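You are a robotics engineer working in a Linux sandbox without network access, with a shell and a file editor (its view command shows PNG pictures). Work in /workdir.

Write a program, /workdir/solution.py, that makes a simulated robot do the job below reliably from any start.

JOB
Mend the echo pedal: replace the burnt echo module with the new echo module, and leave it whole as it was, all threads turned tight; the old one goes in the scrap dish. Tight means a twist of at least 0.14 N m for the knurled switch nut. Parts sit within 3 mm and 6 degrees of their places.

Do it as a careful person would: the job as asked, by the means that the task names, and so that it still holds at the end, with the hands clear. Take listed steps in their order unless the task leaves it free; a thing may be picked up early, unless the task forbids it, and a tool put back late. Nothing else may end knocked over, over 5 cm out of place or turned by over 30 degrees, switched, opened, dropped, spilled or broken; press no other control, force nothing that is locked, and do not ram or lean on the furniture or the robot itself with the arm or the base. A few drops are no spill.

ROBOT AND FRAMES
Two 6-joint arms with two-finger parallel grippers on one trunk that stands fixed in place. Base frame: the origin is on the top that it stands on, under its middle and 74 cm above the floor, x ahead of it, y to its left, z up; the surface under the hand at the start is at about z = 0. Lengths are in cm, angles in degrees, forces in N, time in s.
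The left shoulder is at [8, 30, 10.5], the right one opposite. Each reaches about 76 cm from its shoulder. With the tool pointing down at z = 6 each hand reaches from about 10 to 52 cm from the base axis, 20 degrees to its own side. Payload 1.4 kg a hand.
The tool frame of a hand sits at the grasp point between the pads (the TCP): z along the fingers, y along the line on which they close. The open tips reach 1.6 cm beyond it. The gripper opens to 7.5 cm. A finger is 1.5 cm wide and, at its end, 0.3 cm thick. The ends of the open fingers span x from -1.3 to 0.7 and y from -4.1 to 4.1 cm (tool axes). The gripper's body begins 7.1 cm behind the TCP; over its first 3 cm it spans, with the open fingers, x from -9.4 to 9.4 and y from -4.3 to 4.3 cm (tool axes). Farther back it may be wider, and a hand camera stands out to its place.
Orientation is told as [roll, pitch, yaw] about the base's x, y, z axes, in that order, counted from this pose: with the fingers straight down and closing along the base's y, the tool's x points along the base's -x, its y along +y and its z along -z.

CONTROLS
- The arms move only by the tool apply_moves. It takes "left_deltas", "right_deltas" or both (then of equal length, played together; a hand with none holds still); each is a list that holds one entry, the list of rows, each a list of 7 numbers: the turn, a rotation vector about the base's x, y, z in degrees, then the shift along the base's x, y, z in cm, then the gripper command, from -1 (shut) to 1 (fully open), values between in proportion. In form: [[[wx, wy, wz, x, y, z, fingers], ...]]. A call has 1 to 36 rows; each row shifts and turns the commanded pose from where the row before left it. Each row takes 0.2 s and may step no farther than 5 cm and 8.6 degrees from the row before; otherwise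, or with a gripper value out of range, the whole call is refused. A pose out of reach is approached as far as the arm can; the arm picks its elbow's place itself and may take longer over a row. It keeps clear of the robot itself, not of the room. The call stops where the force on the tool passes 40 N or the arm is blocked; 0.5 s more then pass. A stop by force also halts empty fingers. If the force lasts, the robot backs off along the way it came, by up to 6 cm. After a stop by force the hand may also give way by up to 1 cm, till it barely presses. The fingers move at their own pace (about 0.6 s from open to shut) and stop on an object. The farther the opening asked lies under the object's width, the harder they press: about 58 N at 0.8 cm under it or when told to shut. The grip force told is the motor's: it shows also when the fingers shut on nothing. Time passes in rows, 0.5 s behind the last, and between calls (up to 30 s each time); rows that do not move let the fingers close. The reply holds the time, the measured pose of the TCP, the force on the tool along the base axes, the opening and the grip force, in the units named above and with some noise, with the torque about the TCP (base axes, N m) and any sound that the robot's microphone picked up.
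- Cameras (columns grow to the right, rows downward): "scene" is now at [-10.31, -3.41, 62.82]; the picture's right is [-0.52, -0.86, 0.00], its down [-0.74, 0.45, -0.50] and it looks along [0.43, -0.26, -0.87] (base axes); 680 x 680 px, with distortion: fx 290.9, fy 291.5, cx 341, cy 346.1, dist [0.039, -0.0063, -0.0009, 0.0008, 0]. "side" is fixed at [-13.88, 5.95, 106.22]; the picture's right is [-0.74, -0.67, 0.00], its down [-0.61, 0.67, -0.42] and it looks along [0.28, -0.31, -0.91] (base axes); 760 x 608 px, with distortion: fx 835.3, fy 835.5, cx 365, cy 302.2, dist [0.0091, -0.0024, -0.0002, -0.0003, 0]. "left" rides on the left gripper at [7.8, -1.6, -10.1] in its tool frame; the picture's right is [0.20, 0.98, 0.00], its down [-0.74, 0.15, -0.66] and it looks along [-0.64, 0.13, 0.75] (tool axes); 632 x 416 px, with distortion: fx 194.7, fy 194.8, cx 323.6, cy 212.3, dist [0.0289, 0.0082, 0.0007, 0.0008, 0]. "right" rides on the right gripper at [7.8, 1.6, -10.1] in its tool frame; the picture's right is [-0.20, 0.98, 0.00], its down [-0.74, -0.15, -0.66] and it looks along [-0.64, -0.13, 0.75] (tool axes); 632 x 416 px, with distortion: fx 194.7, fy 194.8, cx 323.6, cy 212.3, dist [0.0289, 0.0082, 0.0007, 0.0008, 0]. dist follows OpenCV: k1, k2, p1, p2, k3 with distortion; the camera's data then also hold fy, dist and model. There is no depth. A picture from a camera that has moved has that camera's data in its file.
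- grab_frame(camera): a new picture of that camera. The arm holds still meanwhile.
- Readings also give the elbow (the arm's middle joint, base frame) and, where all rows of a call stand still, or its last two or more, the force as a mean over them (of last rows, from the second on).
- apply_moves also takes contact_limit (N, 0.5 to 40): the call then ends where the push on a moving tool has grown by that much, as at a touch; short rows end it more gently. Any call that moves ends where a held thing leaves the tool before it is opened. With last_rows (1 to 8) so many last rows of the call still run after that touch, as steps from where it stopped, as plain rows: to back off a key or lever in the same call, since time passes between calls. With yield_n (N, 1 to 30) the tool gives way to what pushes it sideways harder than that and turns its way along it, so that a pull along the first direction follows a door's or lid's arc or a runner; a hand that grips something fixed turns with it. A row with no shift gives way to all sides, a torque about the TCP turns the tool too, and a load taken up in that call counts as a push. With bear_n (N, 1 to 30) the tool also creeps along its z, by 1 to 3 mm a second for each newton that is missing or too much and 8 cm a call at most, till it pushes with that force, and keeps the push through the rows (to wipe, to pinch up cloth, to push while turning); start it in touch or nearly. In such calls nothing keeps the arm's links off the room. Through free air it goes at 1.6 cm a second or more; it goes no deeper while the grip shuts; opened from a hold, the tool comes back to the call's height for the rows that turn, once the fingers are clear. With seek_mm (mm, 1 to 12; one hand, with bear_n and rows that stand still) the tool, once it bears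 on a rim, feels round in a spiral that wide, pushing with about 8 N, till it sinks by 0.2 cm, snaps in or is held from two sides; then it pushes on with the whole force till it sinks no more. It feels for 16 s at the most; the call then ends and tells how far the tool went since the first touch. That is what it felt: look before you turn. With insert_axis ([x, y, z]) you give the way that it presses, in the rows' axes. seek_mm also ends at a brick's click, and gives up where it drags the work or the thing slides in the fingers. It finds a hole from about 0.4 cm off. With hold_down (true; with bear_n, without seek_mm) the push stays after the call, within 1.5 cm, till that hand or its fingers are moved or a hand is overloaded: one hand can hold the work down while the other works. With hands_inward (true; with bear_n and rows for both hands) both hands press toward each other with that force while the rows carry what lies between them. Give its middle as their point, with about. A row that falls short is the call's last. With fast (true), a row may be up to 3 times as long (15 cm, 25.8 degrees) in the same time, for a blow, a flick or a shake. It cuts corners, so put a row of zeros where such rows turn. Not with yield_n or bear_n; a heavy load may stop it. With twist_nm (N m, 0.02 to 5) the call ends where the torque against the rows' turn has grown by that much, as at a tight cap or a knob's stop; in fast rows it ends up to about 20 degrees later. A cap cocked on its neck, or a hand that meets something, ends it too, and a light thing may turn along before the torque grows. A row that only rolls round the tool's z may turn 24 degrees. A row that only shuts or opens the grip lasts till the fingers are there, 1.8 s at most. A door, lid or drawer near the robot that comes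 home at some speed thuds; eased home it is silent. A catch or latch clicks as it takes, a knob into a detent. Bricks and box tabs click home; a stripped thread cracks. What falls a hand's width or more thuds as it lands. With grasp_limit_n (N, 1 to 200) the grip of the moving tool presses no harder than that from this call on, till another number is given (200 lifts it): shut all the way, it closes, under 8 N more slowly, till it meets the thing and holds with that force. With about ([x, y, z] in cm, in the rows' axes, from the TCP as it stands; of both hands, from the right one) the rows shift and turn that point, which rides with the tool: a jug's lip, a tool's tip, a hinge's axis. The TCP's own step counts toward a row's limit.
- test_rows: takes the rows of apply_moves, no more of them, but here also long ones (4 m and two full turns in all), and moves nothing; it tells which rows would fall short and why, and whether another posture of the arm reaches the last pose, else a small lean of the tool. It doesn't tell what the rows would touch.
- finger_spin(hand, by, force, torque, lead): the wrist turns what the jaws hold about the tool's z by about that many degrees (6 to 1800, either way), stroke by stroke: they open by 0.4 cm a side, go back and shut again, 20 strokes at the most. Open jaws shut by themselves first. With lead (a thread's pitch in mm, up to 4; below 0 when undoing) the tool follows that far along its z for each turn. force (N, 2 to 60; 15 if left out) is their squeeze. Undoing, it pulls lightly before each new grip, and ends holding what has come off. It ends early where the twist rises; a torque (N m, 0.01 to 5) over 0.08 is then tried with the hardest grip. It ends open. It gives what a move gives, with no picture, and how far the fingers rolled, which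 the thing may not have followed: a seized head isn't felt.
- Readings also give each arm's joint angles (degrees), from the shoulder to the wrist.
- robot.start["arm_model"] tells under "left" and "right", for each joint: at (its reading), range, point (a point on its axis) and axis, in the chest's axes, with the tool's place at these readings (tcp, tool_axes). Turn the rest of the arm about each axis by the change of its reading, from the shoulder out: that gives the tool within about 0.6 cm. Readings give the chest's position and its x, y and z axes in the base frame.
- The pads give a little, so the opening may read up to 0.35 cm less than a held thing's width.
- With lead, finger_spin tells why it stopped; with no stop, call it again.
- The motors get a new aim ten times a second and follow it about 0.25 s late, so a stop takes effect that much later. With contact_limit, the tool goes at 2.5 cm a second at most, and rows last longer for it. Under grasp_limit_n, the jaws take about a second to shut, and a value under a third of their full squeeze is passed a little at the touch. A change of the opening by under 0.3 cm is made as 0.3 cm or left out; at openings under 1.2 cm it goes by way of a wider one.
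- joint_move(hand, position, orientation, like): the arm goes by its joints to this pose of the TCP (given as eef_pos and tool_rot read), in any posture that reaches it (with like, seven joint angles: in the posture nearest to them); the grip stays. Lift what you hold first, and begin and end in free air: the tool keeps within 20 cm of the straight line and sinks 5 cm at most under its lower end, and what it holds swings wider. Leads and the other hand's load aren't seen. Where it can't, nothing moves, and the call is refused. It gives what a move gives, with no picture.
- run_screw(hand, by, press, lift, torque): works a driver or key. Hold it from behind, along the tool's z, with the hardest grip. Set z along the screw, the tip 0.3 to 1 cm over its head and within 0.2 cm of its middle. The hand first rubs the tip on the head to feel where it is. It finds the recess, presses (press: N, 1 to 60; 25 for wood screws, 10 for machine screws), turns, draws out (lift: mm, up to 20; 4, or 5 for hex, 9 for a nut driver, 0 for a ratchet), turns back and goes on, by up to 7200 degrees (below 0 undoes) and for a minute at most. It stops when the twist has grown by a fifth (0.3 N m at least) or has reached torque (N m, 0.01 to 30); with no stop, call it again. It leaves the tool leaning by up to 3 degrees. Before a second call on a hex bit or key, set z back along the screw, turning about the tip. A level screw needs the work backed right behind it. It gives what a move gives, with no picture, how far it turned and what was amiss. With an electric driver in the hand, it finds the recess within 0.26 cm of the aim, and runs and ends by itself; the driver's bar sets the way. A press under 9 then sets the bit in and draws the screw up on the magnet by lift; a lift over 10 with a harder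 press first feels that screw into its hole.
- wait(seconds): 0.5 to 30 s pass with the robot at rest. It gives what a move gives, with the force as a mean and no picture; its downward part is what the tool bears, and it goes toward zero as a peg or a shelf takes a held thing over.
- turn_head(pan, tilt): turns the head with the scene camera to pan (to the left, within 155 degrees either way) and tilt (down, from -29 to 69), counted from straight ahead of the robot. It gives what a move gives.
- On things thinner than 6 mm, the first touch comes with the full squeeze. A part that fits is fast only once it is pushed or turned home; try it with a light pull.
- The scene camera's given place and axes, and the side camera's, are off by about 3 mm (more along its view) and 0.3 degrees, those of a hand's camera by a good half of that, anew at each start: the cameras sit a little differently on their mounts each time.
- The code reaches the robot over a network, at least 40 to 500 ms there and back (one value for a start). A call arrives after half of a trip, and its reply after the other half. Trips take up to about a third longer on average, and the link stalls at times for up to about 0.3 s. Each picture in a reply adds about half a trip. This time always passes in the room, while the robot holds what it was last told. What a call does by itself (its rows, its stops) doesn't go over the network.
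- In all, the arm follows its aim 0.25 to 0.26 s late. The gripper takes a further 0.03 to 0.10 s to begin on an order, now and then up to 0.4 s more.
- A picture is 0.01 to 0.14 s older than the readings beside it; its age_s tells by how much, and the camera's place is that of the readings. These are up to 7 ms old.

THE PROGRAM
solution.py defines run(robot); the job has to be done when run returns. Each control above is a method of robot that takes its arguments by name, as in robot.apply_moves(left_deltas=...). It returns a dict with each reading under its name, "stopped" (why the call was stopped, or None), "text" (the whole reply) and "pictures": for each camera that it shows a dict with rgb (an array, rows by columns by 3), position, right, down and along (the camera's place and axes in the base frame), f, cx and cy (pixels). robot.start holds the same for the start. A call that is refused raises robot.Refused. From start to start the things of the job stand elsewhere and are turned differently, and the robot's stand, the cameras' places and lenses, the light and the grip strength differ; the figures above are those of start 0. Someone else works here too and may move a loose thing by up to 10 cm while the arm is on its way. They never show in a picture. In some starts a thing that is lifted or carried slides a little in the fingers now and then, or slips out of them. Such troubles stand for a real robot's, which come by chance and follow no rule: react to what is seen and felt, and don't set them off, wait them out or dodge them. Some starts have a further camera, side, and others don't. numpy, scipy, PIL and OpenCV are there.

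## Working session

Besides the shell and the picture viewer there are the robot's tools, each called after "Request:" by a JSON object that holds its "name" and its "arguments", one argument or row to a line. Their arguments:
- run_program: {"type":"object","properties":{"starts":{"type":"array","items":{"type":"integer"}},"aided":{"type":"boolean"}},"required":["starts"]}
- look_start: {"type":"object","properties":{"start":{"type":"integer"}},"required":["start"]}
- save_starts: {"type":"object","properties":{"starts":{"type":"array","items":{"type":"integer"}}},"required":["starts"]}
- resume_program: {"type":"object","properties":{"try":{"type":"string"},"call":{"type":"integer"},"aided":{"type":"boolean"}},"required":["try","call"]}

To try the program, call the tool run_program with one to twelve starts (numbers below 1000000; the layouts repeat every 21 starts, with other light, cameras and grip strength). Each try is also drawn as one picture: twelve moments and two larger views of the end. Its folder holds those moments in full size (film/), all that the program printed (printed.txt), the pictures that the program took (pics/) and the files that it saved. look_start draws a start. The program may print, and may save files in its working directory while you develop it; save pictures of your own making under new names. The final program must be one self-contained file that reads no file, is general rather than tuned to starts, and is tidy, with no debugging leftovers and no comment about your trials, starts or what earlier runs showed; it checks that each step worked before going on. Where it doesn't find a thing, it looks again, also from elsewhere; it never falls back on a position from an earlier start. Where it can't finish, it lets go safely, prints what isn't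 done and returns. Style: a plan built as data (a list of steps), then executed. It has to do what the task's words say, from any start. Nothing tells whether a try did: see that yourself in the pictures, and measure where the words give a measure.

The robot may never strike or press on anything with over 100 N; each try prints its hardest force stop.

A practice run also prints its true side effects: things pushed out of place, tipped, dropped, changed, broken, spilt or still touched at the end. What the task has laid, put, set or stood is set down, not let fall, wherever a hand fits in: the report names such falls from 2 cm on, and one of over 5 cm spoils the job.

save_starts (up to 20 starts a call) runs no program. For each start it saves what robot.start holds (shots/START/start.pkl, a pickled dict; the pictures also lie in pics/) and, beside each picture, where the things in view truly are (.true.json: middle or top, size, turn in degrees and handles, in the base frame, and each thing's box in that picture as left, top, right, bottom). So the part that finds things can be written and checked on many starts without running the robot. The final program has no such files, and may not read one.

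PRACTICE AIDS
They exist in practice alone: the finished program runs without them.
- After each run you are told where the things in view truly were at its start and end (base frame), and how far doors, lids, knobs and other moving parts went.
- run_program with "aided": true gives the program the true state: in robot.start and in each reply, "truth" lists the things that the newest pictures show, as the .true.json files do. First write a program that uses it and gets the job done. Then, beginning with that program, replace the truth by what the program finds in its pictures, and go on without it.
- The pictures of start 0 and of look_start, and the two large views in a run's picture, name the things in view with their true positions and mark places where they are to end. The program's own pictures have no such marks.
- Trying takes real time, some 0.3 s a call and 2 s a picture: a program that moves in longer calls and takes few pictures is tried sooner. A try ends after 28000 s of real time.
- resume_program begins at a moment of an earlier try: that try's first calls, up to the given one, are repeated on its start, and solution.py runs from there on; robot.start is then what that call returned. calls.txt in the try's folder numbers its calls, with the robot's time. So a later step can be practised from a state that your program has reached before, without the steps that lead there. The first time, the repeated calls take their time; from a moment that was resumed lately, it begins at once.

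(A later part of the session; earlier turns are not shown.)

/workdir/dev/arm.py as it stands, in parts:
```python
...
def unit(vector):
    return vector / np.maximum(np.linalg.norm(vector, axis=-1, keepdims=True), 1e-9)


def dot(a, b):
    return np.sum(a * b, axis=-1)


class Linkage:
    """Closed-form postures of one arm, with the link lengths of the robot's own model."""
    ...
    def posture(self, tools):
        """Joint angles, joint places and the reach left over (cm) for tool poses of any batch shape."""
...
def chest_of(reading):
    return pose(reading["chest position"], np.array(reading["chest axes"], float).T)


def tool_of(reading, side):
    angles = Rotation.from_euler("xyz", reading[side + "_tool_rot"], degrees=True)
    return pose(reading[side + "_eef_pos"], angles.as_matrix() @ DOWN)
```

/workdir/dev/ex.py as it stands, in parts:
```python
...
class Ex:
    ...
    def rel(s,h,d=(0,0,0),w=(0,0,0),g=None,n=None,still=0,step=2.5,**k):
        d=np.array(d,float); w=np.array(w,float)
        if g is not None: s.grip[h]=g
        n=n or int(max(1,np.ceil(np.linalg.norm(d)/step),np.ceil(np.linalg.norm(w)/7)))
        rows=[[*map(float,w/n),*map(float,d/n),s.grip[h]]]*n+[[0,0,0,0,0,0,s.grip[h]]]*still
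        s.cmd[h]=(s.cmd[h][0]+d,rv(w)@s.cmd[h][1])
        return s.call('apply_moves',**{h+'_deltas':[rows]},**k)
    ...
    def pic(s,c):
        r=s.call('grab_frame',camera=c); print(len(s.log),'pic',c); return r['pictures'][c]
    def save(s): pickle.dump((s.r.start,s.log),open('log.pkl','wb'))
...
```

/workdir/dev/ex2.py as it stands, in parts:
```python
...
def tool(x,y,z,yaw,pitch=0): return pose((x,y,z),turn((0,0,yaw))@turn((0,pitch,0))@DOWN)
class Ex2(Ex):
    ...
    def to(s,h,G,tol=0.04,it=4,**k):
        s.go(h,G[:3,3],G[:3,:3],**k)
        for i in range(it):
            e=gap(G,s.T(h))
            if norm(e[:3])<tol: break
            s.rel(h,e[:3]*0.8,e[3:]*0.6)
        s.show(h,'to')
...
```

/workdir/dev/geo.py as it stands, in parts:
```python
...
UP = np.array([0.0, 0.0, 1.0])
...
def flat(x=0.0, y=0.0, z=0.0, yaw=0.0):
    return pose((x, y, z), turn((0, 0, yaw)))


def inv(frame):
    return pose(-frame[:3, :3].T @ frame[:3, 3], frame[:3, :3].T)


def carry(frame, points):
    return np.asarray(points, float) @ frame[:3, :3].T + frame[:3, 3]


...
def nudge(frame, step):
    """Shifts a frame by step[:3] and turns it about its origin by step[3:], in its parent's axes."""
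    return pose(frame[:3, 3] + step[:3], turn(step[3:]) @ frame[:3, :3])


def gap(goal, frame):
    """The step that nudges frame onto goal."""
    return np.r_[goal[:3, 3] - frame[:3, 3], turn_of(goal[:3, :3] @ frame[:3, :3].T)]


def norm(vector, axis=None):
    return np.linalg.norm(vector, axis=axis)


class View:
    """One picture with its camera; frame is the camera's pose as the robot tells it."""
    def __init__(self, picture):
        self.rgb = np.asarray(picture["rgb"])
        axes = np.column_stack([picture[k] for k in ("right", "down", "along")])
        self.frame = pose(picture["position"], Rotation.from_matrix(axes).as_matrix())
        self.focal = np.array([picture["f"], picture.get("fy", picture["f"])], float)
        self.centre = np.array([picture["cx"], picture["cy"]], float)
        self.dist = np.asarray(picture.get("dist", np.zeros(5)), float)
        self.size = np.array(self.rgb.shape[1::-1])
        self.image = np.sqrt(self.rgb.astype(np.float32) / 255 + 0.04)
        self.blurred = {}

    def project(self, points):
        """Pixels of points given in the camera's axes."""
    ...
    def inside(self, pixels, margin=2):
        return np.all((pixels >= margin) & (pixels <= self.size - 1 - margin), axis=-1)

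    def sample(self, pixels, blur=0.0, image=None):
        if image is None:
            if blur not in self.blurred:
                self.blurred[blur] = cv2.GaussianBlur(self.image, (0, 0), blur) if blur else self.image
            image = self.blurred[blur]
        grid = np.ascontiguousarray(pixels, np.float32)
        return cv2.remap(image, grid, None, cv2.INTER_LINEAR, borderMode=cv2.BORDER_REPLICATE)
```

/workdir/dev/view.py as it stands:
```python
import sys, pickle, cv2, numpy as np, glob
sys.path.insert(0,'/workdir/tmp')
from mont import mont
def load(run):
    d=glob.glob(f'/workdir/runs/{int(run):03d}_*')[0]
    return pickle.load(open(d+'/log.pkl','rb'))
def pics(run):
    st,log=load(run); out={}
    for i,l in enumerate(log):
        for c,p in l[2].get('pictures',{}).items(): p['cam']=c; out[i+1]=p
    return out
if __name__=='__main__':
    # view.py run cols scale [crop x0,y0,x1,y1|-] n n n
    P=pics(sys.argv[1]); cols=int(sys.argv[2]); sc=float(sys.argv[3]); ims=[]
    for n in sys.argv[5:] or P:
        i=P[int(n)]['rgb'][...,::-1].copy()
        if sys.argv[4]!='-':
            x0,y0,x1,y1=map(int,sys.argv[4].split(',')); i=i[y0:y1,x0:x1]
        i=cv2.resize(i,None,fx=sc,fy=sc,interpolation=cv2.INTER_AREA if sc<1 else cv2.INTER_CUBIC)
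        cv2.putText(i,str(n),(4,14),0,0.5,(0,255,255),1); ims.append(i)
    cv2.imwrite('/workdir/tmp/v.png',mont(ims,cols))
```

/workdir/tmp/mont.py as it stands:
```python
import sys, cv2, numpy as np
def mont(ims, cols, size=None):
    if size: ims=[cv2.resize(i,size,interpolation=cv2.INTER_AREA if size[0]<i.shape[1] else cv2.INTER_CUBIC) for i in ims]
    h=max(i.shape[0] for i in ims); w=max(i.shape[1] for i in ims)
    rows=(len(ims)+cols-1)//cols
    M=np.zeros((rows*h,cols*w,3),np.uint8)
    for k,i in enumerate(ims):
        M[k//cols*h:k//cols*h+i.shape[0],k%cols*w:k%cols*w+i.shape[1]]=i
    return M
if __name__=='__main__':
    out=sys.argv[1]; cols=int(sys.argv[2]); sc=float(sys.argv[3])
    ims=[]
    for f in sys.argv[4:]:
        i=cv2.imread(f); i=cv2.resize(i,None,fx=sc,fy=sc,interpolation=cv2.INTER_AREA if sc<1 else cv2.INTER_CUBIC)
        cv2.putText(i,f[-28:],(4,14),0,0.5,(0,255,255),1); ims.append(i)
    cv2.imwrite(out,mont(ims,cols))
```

```bash
cd /workdir; cat > dev/vis.py <<'E'
from arm import *

# ---------------------------------------------------------------- shapes and their edges in a picture


def rounded(length, width, radius=0.0, at=(0.0, 0.0)):
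    """Outline of a rectangle with round corners, counter-clockwise."""
    points = []
    for k, corner in enumerate([(1, 1), (-1, 1), (-1, -1), (1, -1)]):
        angles = np.radians(90 * k + np.linspace(0, 90, 4 if radius else 1))
        middle = np.array(corner) * [length / 2 - radius, width / 2 - radius]
        points += list(middle + radius * np.c_[np.cos(angles), np.sin(angles)])
    return np.array(points) + at


def circle(radius, at=(0.0, 0.0)):
    angles = np.linspace(0, 2 * np.pi, 32 if radius > 0.5 else 16, endpoint=False)
    return radius * np.c_[np.cos(angles), np.sin(angles)] + at


def lifted(outline, z):
    return np.c_[outline, np.full(len(outline), float(z))]


def stitches(starts, ends, pitch):
    """Evenly spread points on line segments, with their directions and the segment of each."""
    lengths = norm(ends - starts, 1)
    counts = np.maximum(np.round(lengths / pitch), 1).astype(int)
    owner = np.repeat(np.arange(len(starts)), counts)
    share = (np.concatenate([np.arange(c) for c in counts]) + 0.5) / counts[owner]
    return starts[owner] + share[:, None] * (ends - starts)[owner], unit(ends - starts)[owner], owner


class Solid:
    """A convex body that hides what lies behind it."""

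    def __init__(self, corners):
        self.corners = np.asarray(corners, float)
        self.planes = np.unique(ConvexHull(self.corners).equations.round(6), axis=0)

    def hides(self, eye, points, grow=0.0):
        normals, offsets = self.planes[:, :3], self.planes[:, 3] - grow
        start = normals @ eye + offsets
        slope = (points - eye) @ normals.T
        cut = -start / np.where(np.abs(slope) < 1e-9, 1e-9, slope)
        enter = np.where(slope < 0, cut, 0.0).max(1)
        return enter < np.minimum(np.where(slope >= 0, cut, 1.0).min(1), 1.0)


class Prism(Solid):
    """An upright convex prism; weights tell how far its top, foot and side edges are trusted."""

    def __init__(self, outline, foot, top, weights=(1.0, 0.5, 1.0), pitch=0.18):
        super().__init__(np.vstack([lifted(outline, foot), lifted(outline, top)]))
        self.outline, self.foot, self.top, self.weights = outline, foot, top, weights
        self.outward = unit(np.roll(outline, -1, 0) - outline)[:, ::-1] * [1, -1]
        self.rim, self.way, self.face = stitches(lifted(outline, 0), lifted(np.roll(outline, -1, 0), 0), pitch)
        self.heights = stitches(foot * UP[None], top * UP[None], pitch)[0]

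    def edges(self, eye):
        front = dot(eye[:2] - self.outline, self.outward) > 0
        upper, lower = front[self.face] | (eye[2] > self.top), front[self.face] | (eye[2] < self.foot)
        yield self.rim[upper] + self.top * UP, self.way[upper], self.weights[0]
        yield self.rim[lower] + self.foot * UP, self.way[lower], self.weights[1]
        for corner in self.outline[front != np.roll(front, 1)]:
            yield self.heights + [*corner, 0], np.tile(UP, (len(self.heights), 1)), self.weights[2]


class Mark:
    """A printed outline or a hole in a level face."""

    def __init__(self, outline, z, weight=1.0, pitch=0.18):
        self.points, self.way, _ = stitches(lifted(outline, z), lifted(np.roll(outline, -1, 0), z), pitch)
        self.z, self.weight = z, weight

    def edges(self, eye):
        seen = np.full(len(self.points), eye[2] > self.z)
        yield self.points[seen], self.way[seen], self.weight


def visible_edges(shape, frame, blockers=()):
    """Points, directions and weights of the edges that a camera sees of a shape at frame (camera axes)."""
    eye = inv(frame)[:3, 3]
    found = [(p, d, np.full(len(p), w)) for piece in shape for p, d, w in piece.edges(eye) if w]
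    points, ways, weights = (np.concatenate(column) for column in zip(*found))
    seen = carry(frame, points)[:, 2] > 1.0
    for piece in shape:
        if isinstance(piece, Solid):
            seen &= ~piece.hides(eye, points + 0.05 * unit(eye - points), -0.01)
    for solid, place, grow in blockers:
        seen &= ~solid.hides(inv(place)[:3, 3], carry(inv(place) @ frame, points), grow)
    return points[seen], ways[seen], weights[seen]


def normals_in(view, points, ways):
    pixels = view.project(points)
    return pixels, unit(view.project(points + 0.01 * ways) - pixels)[..., ::-1] * [1, -1]


def edge_scores(view, edges, frames, blur=1.0):
    """How well the edges lie on the picture's own, from 0 to 1, at each of the frames."""
    points, ways, weights = edges
    scores = []
    for batch in np.array_split(frames, 1 + len(frames) * len(points) // 300000):
        turns = batch[:, :3, :3].transpose(0, 2, 1)
        pixels, across = normals_in(view, points @ turns + batch[:, None, :3, 3], ways @ turns)
        xx, xy, yy = np.moveaxis(view.sample(pixels, view.slopes(blur)), -1, 0)
        mine = np.maximum(xx * across[..., 0] ** 2 + 2 * xy * across[..., 0] * across[..., 1]
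                          + yy * across[..., 1] ** 2, 0)
        strength = np.maximum(np.sqrt(mine) - np.sqrt(np.maximum(xx + yy - mine, 0)), 0) * np.hypot(blur, 1)
        scores.append((strength / (strength + 0.03) * view.inside(pixels)) @ weights / weights.sum())
    return np.concatenate(scores)


def edge_offsets(view, pixels, across, reach):
    """Distance (px) to the nearest clear edge along each normal, and how clear it is."""
    steps = np.arange(-reach - 1, reach + 1.01, 0.5)
    profile = view.sample(pixels[:, None] + across[:, None] * steps[:, None], view.smooth(0.6))
    slope, steps = norm(profile[:, 2:] - profile[:, :-2], 2), steps[1:-1]
    peak = (slope[:, 1:-1] >= slope[:, :-2]) & (slope[:, 1:-1] >= slope[:, 2:])
    liking = np.sqrt(slope) * np.exp(-0.5 * (steps / (0.55 * reach)) ** 2)
    best, rows = np.argmax(liking[:, 1:-1] * peak, 1) + 1, np.arange(len(pixels))
    a, b, c = (slope[rows, best + k] for k in (-1, 0, 1))
    offsets = steps[best] + 0.5 * np.clip(0.5 * (a - c) / np.minimum(a - 2 * b + c, -1e-6), -1, 1)
    return offsets, np.clip((b - 0.015) / 0.04, 0, 1) * peak.any(1)


class Fit:
    """A shape's frame in a camera's axes; match is the share of its edges found, seen their number."""

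    def __init__(self, frame, match=0.0, seen=0.0, information=None):
        self.frame, self.match, self.seen, self.information = frame, match, seen, information


def fit_edges(view, shape, frame, spread, blockers=(), reaches=(4, 3, 2, 2, 2), expected=None):
    """Draws a shape onto a picture's edges. spread: covariance of a step from expected, in its own axes."""
    expected = frame if expected is None else expected
    firmness = np.linalg.inv(spread)
    for reach in reaches:
        points, ways, weights = visible_edges(shape, frame, blockers)
        pixels, across = normals_in(view, carry(frame, points), ways @ frame[:3, :3].T)
        keep = view.inside(pixels, 4)
        if keep.sum() < 8:
            return Fit(frame)
        points, weights, pixels, across = points[keep], weights[keep], pixels[keep], across[keep]
        offsets, clear = edge_offsets(view, pixels, across, reach)
        moves = np.stack([dot(view.project(carry(frame @ nudge(np.eye(4), e), points)) - pixels, across)
                          for e in 1e-3 * np.eye(6)], 1) / 1e-3
        drift, step = gap(inv(expected) @ frame, np.eye(4)), np.zeros(6)
        for scale in reach * np.array([1.0, 0.6, 0.4, 0.3, 0.3, 0.3]):
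            trust = weights * clear / (1 + ((offsets - moves @ step) / scale) ** 2) ** 2 * (2.0 / reach) ** 2
            information = moves.T @ (moves * trust[:, None])
            step = np.linalg.solve(information + firmness, moves.T @ (trust * offsets) - firmness @ drift)
        frame = frame @ nudge(np.eye(4), step)
    found = (np.abs(offsets - moves @ step) < 0.7) * (clear > 0.2)
    return Fit(frame, float(found @ weights / weights.sum()), float(weights.sum()), information)


def spread_of(*sigmas):
    return np.diag(np.square(sigmas))


def search(view, shape, frame, shift, swing, spread, blockers=(), tries=3):
    """Looks for a shape within shift (cm) and swing (degrees) of frame, in its own plane; the best fit."""
    edges = visible_edges(shape, frame, blockers)
    if len(edges[0]) < 8:
        return Fit(frame)
    edges = [column[::1 + len(column) // 160] for column in edges]
    size = norm(edges[0][:, :2], 1).max()
    pixel = norm(frame[:3, 3]) / view.focal[0]
    pitch = max(1.5 * pixel, shift / 14)
    axis = np.arange(-np.ceil(shift / pitch), np.ceil(shift / pitch) + 0.5) * pitch
    yaws = np.linspace(-swing, swing, 1 + 2 * int(np.radians(swing) * size / pitch / 1.5))
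    yaws = yaws if len(yaws) > 1 else np.zeros(1)
    grid = np.stack(np.meshgrid(yaws, axis, axis, indexing="ij"), -1).reshape(-1, 3)
    steps = np.repeat([flat(yaw=a) for a in yaws], len(axis) ** 2, 0)
    steps[:, :2, 3] = grid[:, 1:]
    blur = float(np.clip(np.round(0.7 * pitch / pixel), 1, 4))
    scores = edge_scores(view, edges, frame @ steps, blur)
    fits = []
    for _ in range(tries):
        best = int(np.argmax(scores))
        reaches = (2 + 2 * blur, 2 + blur, 3, 2, 2, 2)
        fits.append(fit_edges(view, shape, frame @ steps[best], spread, blockers, reaches))
        apart = np.hypot(norm(grid[:, 1:] - grid[best, 1:], 1), np.radians(grid[:, 0] - grid[best, 0]) * size)
        scores = np.where(apart < 3 * pitch, -1, scores)
    return max(fits, key=lambda fit: fit.match * fit.seen)


def fingers(width):
    """The two fingers and the gripper's body, in the tool's axes."""
    section = [(0.45, 0, 1.6), (-0.6, 0, 1.6), (0.45, 0.3, 1.6), (-0.6, 0.3, 1.6),
               (0.6, 0, -5.6), (-6.5, 0, -5.6), (0.6, 2.6, -5.6), (-6.5, 1.0, -5.6)]
    pair = [Solid((np.array(section) + [0, width / 2, 0]) * [1, sign, 1]) for sign in (1, -1)]
    return pair + [Prism(rounded(10.2, width + 6, at=(-4.4, 0)), -20, -5.6)]
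E
python3 - <<'E'
s=open('/workdir/dev/geo.py').read()
i=s.index("    def sample(")
s=s[:i]+'''    def smooth(self, blur):
        if blur not in self.kept:
            self.kept[blur] = cv2.GaussianBlur(self.image, (0, 0), blur)
        return self.kept[blur]

    def slopes(self, blur):
        """The colour gradient's structure tensor (xx, xy, yy) at each pixel."""
        if -blur not in self.kept:
            dy, dx = np.gradient(self.smooth(blur), axis=(0, 1))
            self.kept[-blur] = np.stack([(dx * dx).sum(2), (dx * dy).sum(2), (dy * dy).sum(2)], -1)
        return self.kept[-blur]

    @staticmethod
    def sample(pixels, image):
        grid = np.ascontiguousarray(pixels, np.float32)
        return cv2.remap(image, grid, None, cv2.INTER_LINEAR, borderMode=cv2.BORDER_REPLICATE)
'''
s=s.replace("self.blurred = {}","self.kept = {}")
open('/workdir/dev/geo.py','w').write(s)
E
cat > dev/draw.py <<'E'
from vis import *
from view import *
np.set_printoptions(precision=2,suppress=True,linewidth=200)
def overlay(v,items,sc=4,pad=12,box=None,gamma=1):
    pts=[]
    for shape,T,bl in items:
        p,d,w=visible_edges(shape,T,bl); pts.append(v.project(carry(T,p)))
    al=np.vstack(pts); al=al[v.inside(al)]
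    if box is None: x0,y0=np.maximum(al.min(0)-pad,0).astype(int); x1,y1=(al.max(0)+pad).astype(int)
    else: x0,y0,x1,y1=box
    im=cv2.resize(v.rgb[y0:y1,x0:x1,::-1],None,fx=sc,fy=sc,interpolation=cv2.INTER_CUBIC)
    if gamma!=1: im=(255*(im/255.)**gamma).astype(np.uint8)
    for k,p in enumerate(pts):
        for u in p: cv2.circle(im,tuple((((u-[x0,y0]+0.5)*sc-0.5)*16).astype(int)),14,[(0,0,255),(255,0,255),(0,255,0),(255,255,0)][k%4],-1,cv2.LINE_AA,4)
    return im
def rect(v,T,x0,x1,y0,y1,z,res=40):
    xs,ys=np.meshgrid(np.arange(x0,x1,1/res),np.arange(y1,y0,-1/res))
    return cv2.remap(v.rgb,v.project(carry(T,np.stack([xs,ys,np.full_like(xs,z)],-1))).astype(np.float32),None,cv2.INTER_CUBIC)[...,::-1].copy()
def reading_at(st,log,n):
    return ([st]+[l[2] for l in log[:n] if 'right_eef_pos' in l[2]])[-1]
def hand_blockers(v,r,h,grow=0.12):
    T=inv(v.frame)@tool_of(r,h); return [(s,T,grow) for s in fingers(r[h+'_width'])]
KX=(-6.2,-3.0,0.2)
COVER=[Prism(rounded(16,5.8,0.4),0.6,3.7,(1,0.2,0.7),0.25)]
def knob(x): return [Prism(circle(0.85,(x,0)),3.8,5.4)]
PEDAL=COVER+sum([knob(x) for x in KX],[])+[Prism(circle(1.1,(6.3,0)),3.7,4.6,(0.5,0.2,0.2))]
E
cat > tmp/t5.py <<'E'
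import sys,time; sys.path.insert(0,'dev')
from draw import *
st,log=load(7); P=pics(7); ims=[]
W=flat(24.33,-7.65,0,-77)
for n in (4,12,21,23,26,33):
    v=View(P[n]); h=P[n]['cam']; r=reading_at(st,log,n); bl=hand_blockers(v,r,h)
    t=time.time(); f=search(v,PEDAL,inv(v.frame)@W,2.5,8,spread_of(1,1,1,4,4,4),bl)
    L=inv(f.frame)@inv(v.frame)@tool_of(r,h)
    print(n,h,round(f.match,2),f.seen,L[:3,3],gap(W@L,tool_of(r,h)),time.time()-t)
    ims.append(overlay(v,[(PEDAL,f.frame,bl),(fingers(r[h+'_width'])[:0]+PEDAL[:1],f.frame,bl)][:1],sc=3,box=(220,40,420,260)))
cv2.imwrite('tmp/v.png',mont(ims,3))
E
python3 tmp/t5.py
```

```text
4 right 0.85 329.3 [ 2.98 -0.32 10.25] [-0.31  0.16  0.24  0.75 -0.37 -1.71] 0.23139691352844238
12 right 0.77 308.80000000000007 [ 3.49 -0.04  6.2 ] [-0.32 -0.01  0.38  0.52 -0.39 -1.25] 0.18903422355651855
21 right 0.52 274.1 [1.03 0.49 5.24] [-0.79  0.95  0.23  1.97 -0.27 -2.46] 0.19552874565124512
23 left 0.86 274.0 [-9.58  1.44 10.99] [ 1.    1.5  -0.05  4.45 -0.52 -1.58] 0.1408555507659912
26 left 0.8 258.30000000000007 [-7.22  1.07  7.11] [ 1.1   1.66  0.43  3.83 -0.79 -1.31] 0.1778545379638672
33 left 0.48 282.8 [-6.58  0.84  5.75] [ 0.75  1.73 -0.15  0.71 -0.38 -2.08] 0.18285536766052246
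```

View /workdir/tmp/v.png

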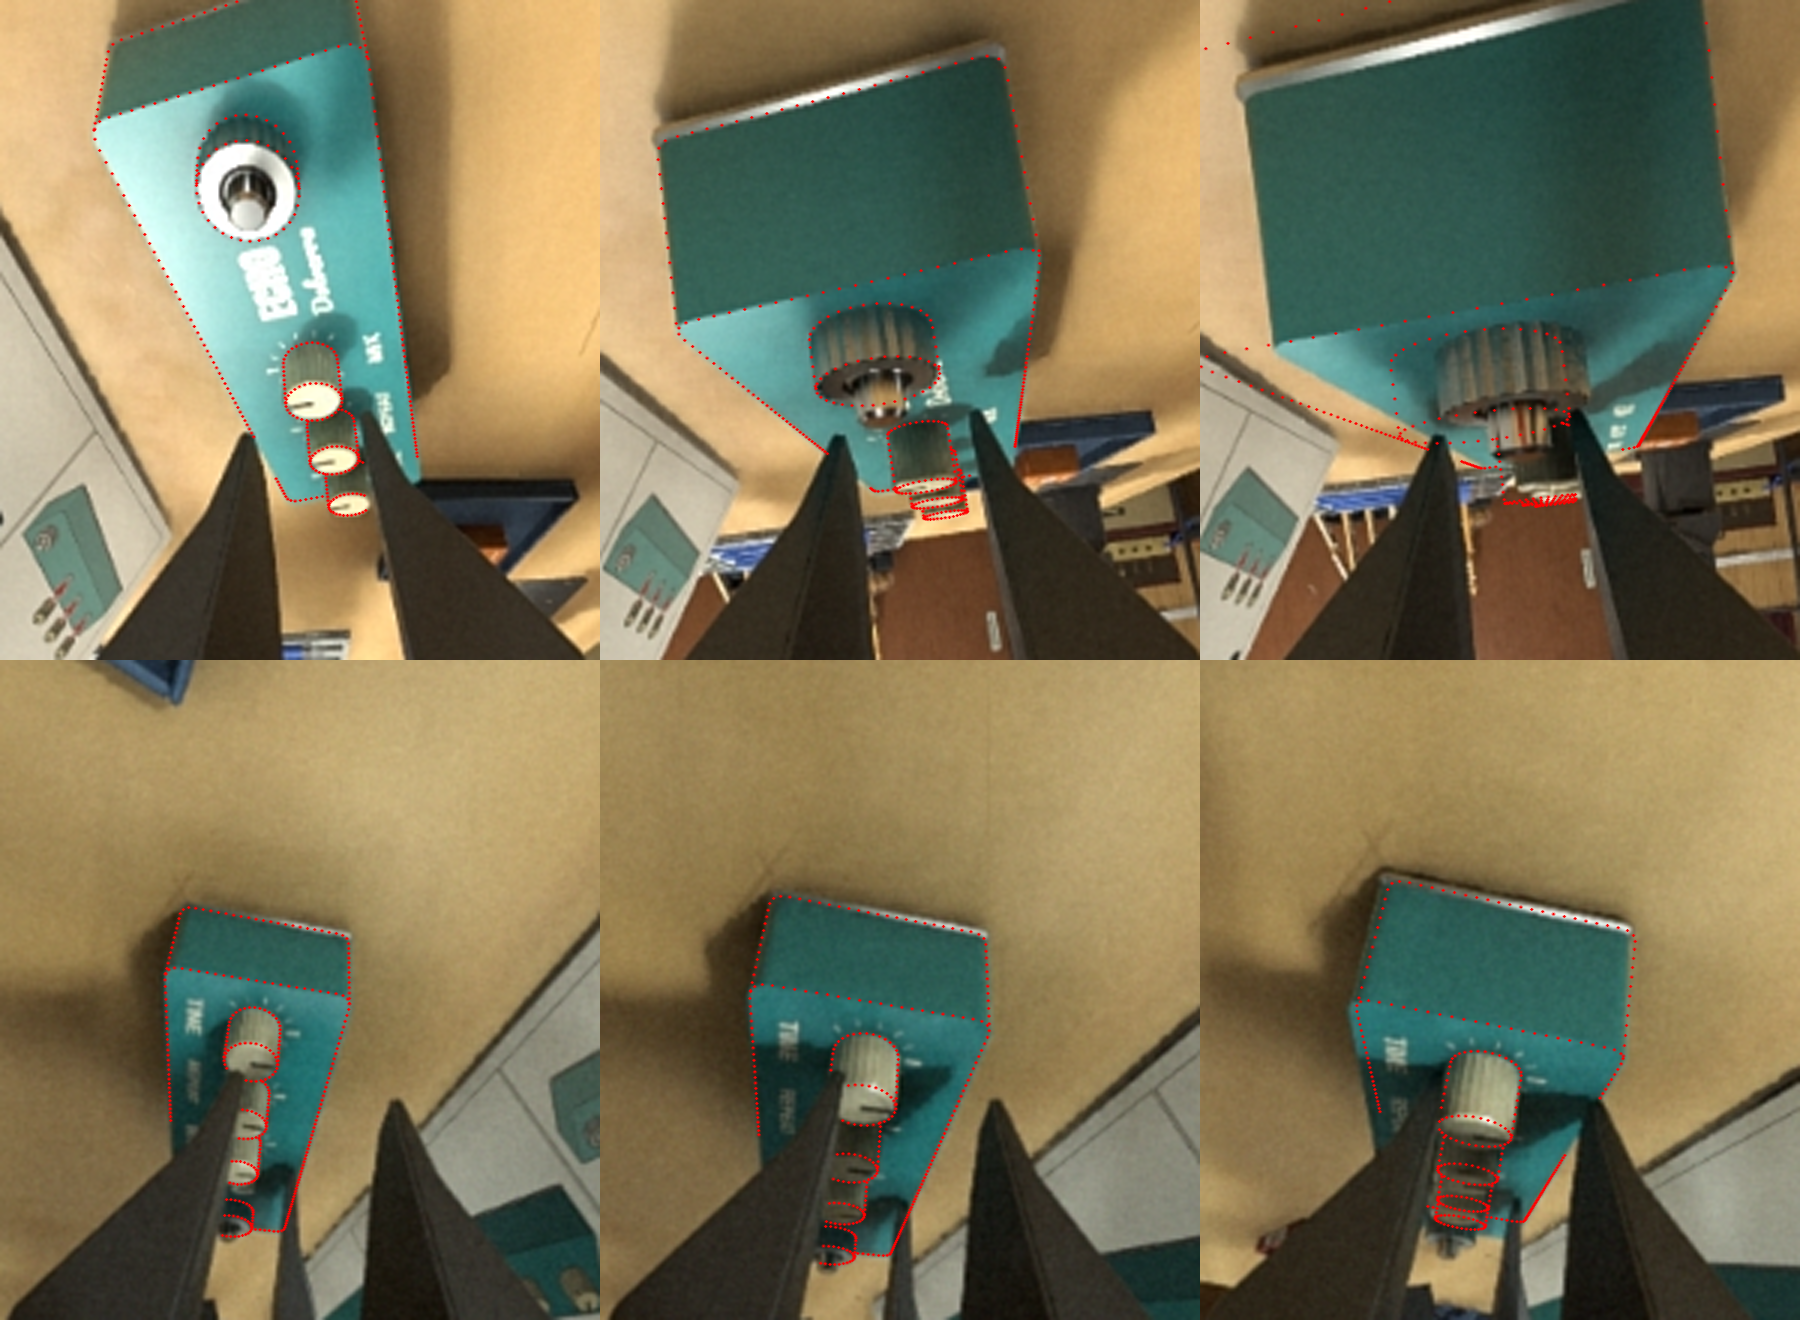

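```bash
cd /workdir; cat > solution.py <<'E'
import sys; sys.path.insert(0,'/workdir/dev')
from ex2 import *
from arm import Linkage, chest_of
def run(robot):
    e=Ex2(robot); rng=np.random.default_rng(1)
    try:
        W=e.W()
        e.rel('right',(-10,0,2)); e.rel('left',(-12,0,2))
        home={h:e.T(h) for h in ('left','right')}
        for h in ('left','right'):
            K=Linkage(robot.start['arm_model'][h],chest_of(robot.start)); n=0
            while n<14:
                p=W[:3,3]+[rng.uniform(-6,2),rng.uniform(-9,9),rng.uniform(9.5,15)]
                az=np.degrees(np.arctan2(*(p-K.base)[1::-1]))
                T=tool(*p,az+rng.uniform(-75,75),rng.choice([0,0,-15,-30]))
                P=K.posture(T); cam=carry(T,[7.8,0,-10])
                if P['spare']<2 or np.any(P['q']<K.range[:,0]+4) or np.any(P['q']>K.range[:,1]-4) or P['cross'][0]>28 or norm(cam[:2])<9 or cam[0]>30 or cam[2]<10: continue
                e.to(h,T,it=0,g=1)
                if n%2: e.rel(h,g=0.88)
                e.pic(h); n+=1
            e.to(h,home[h],it=0)
    finally: e.save()
E
```

```text
(no output)
```

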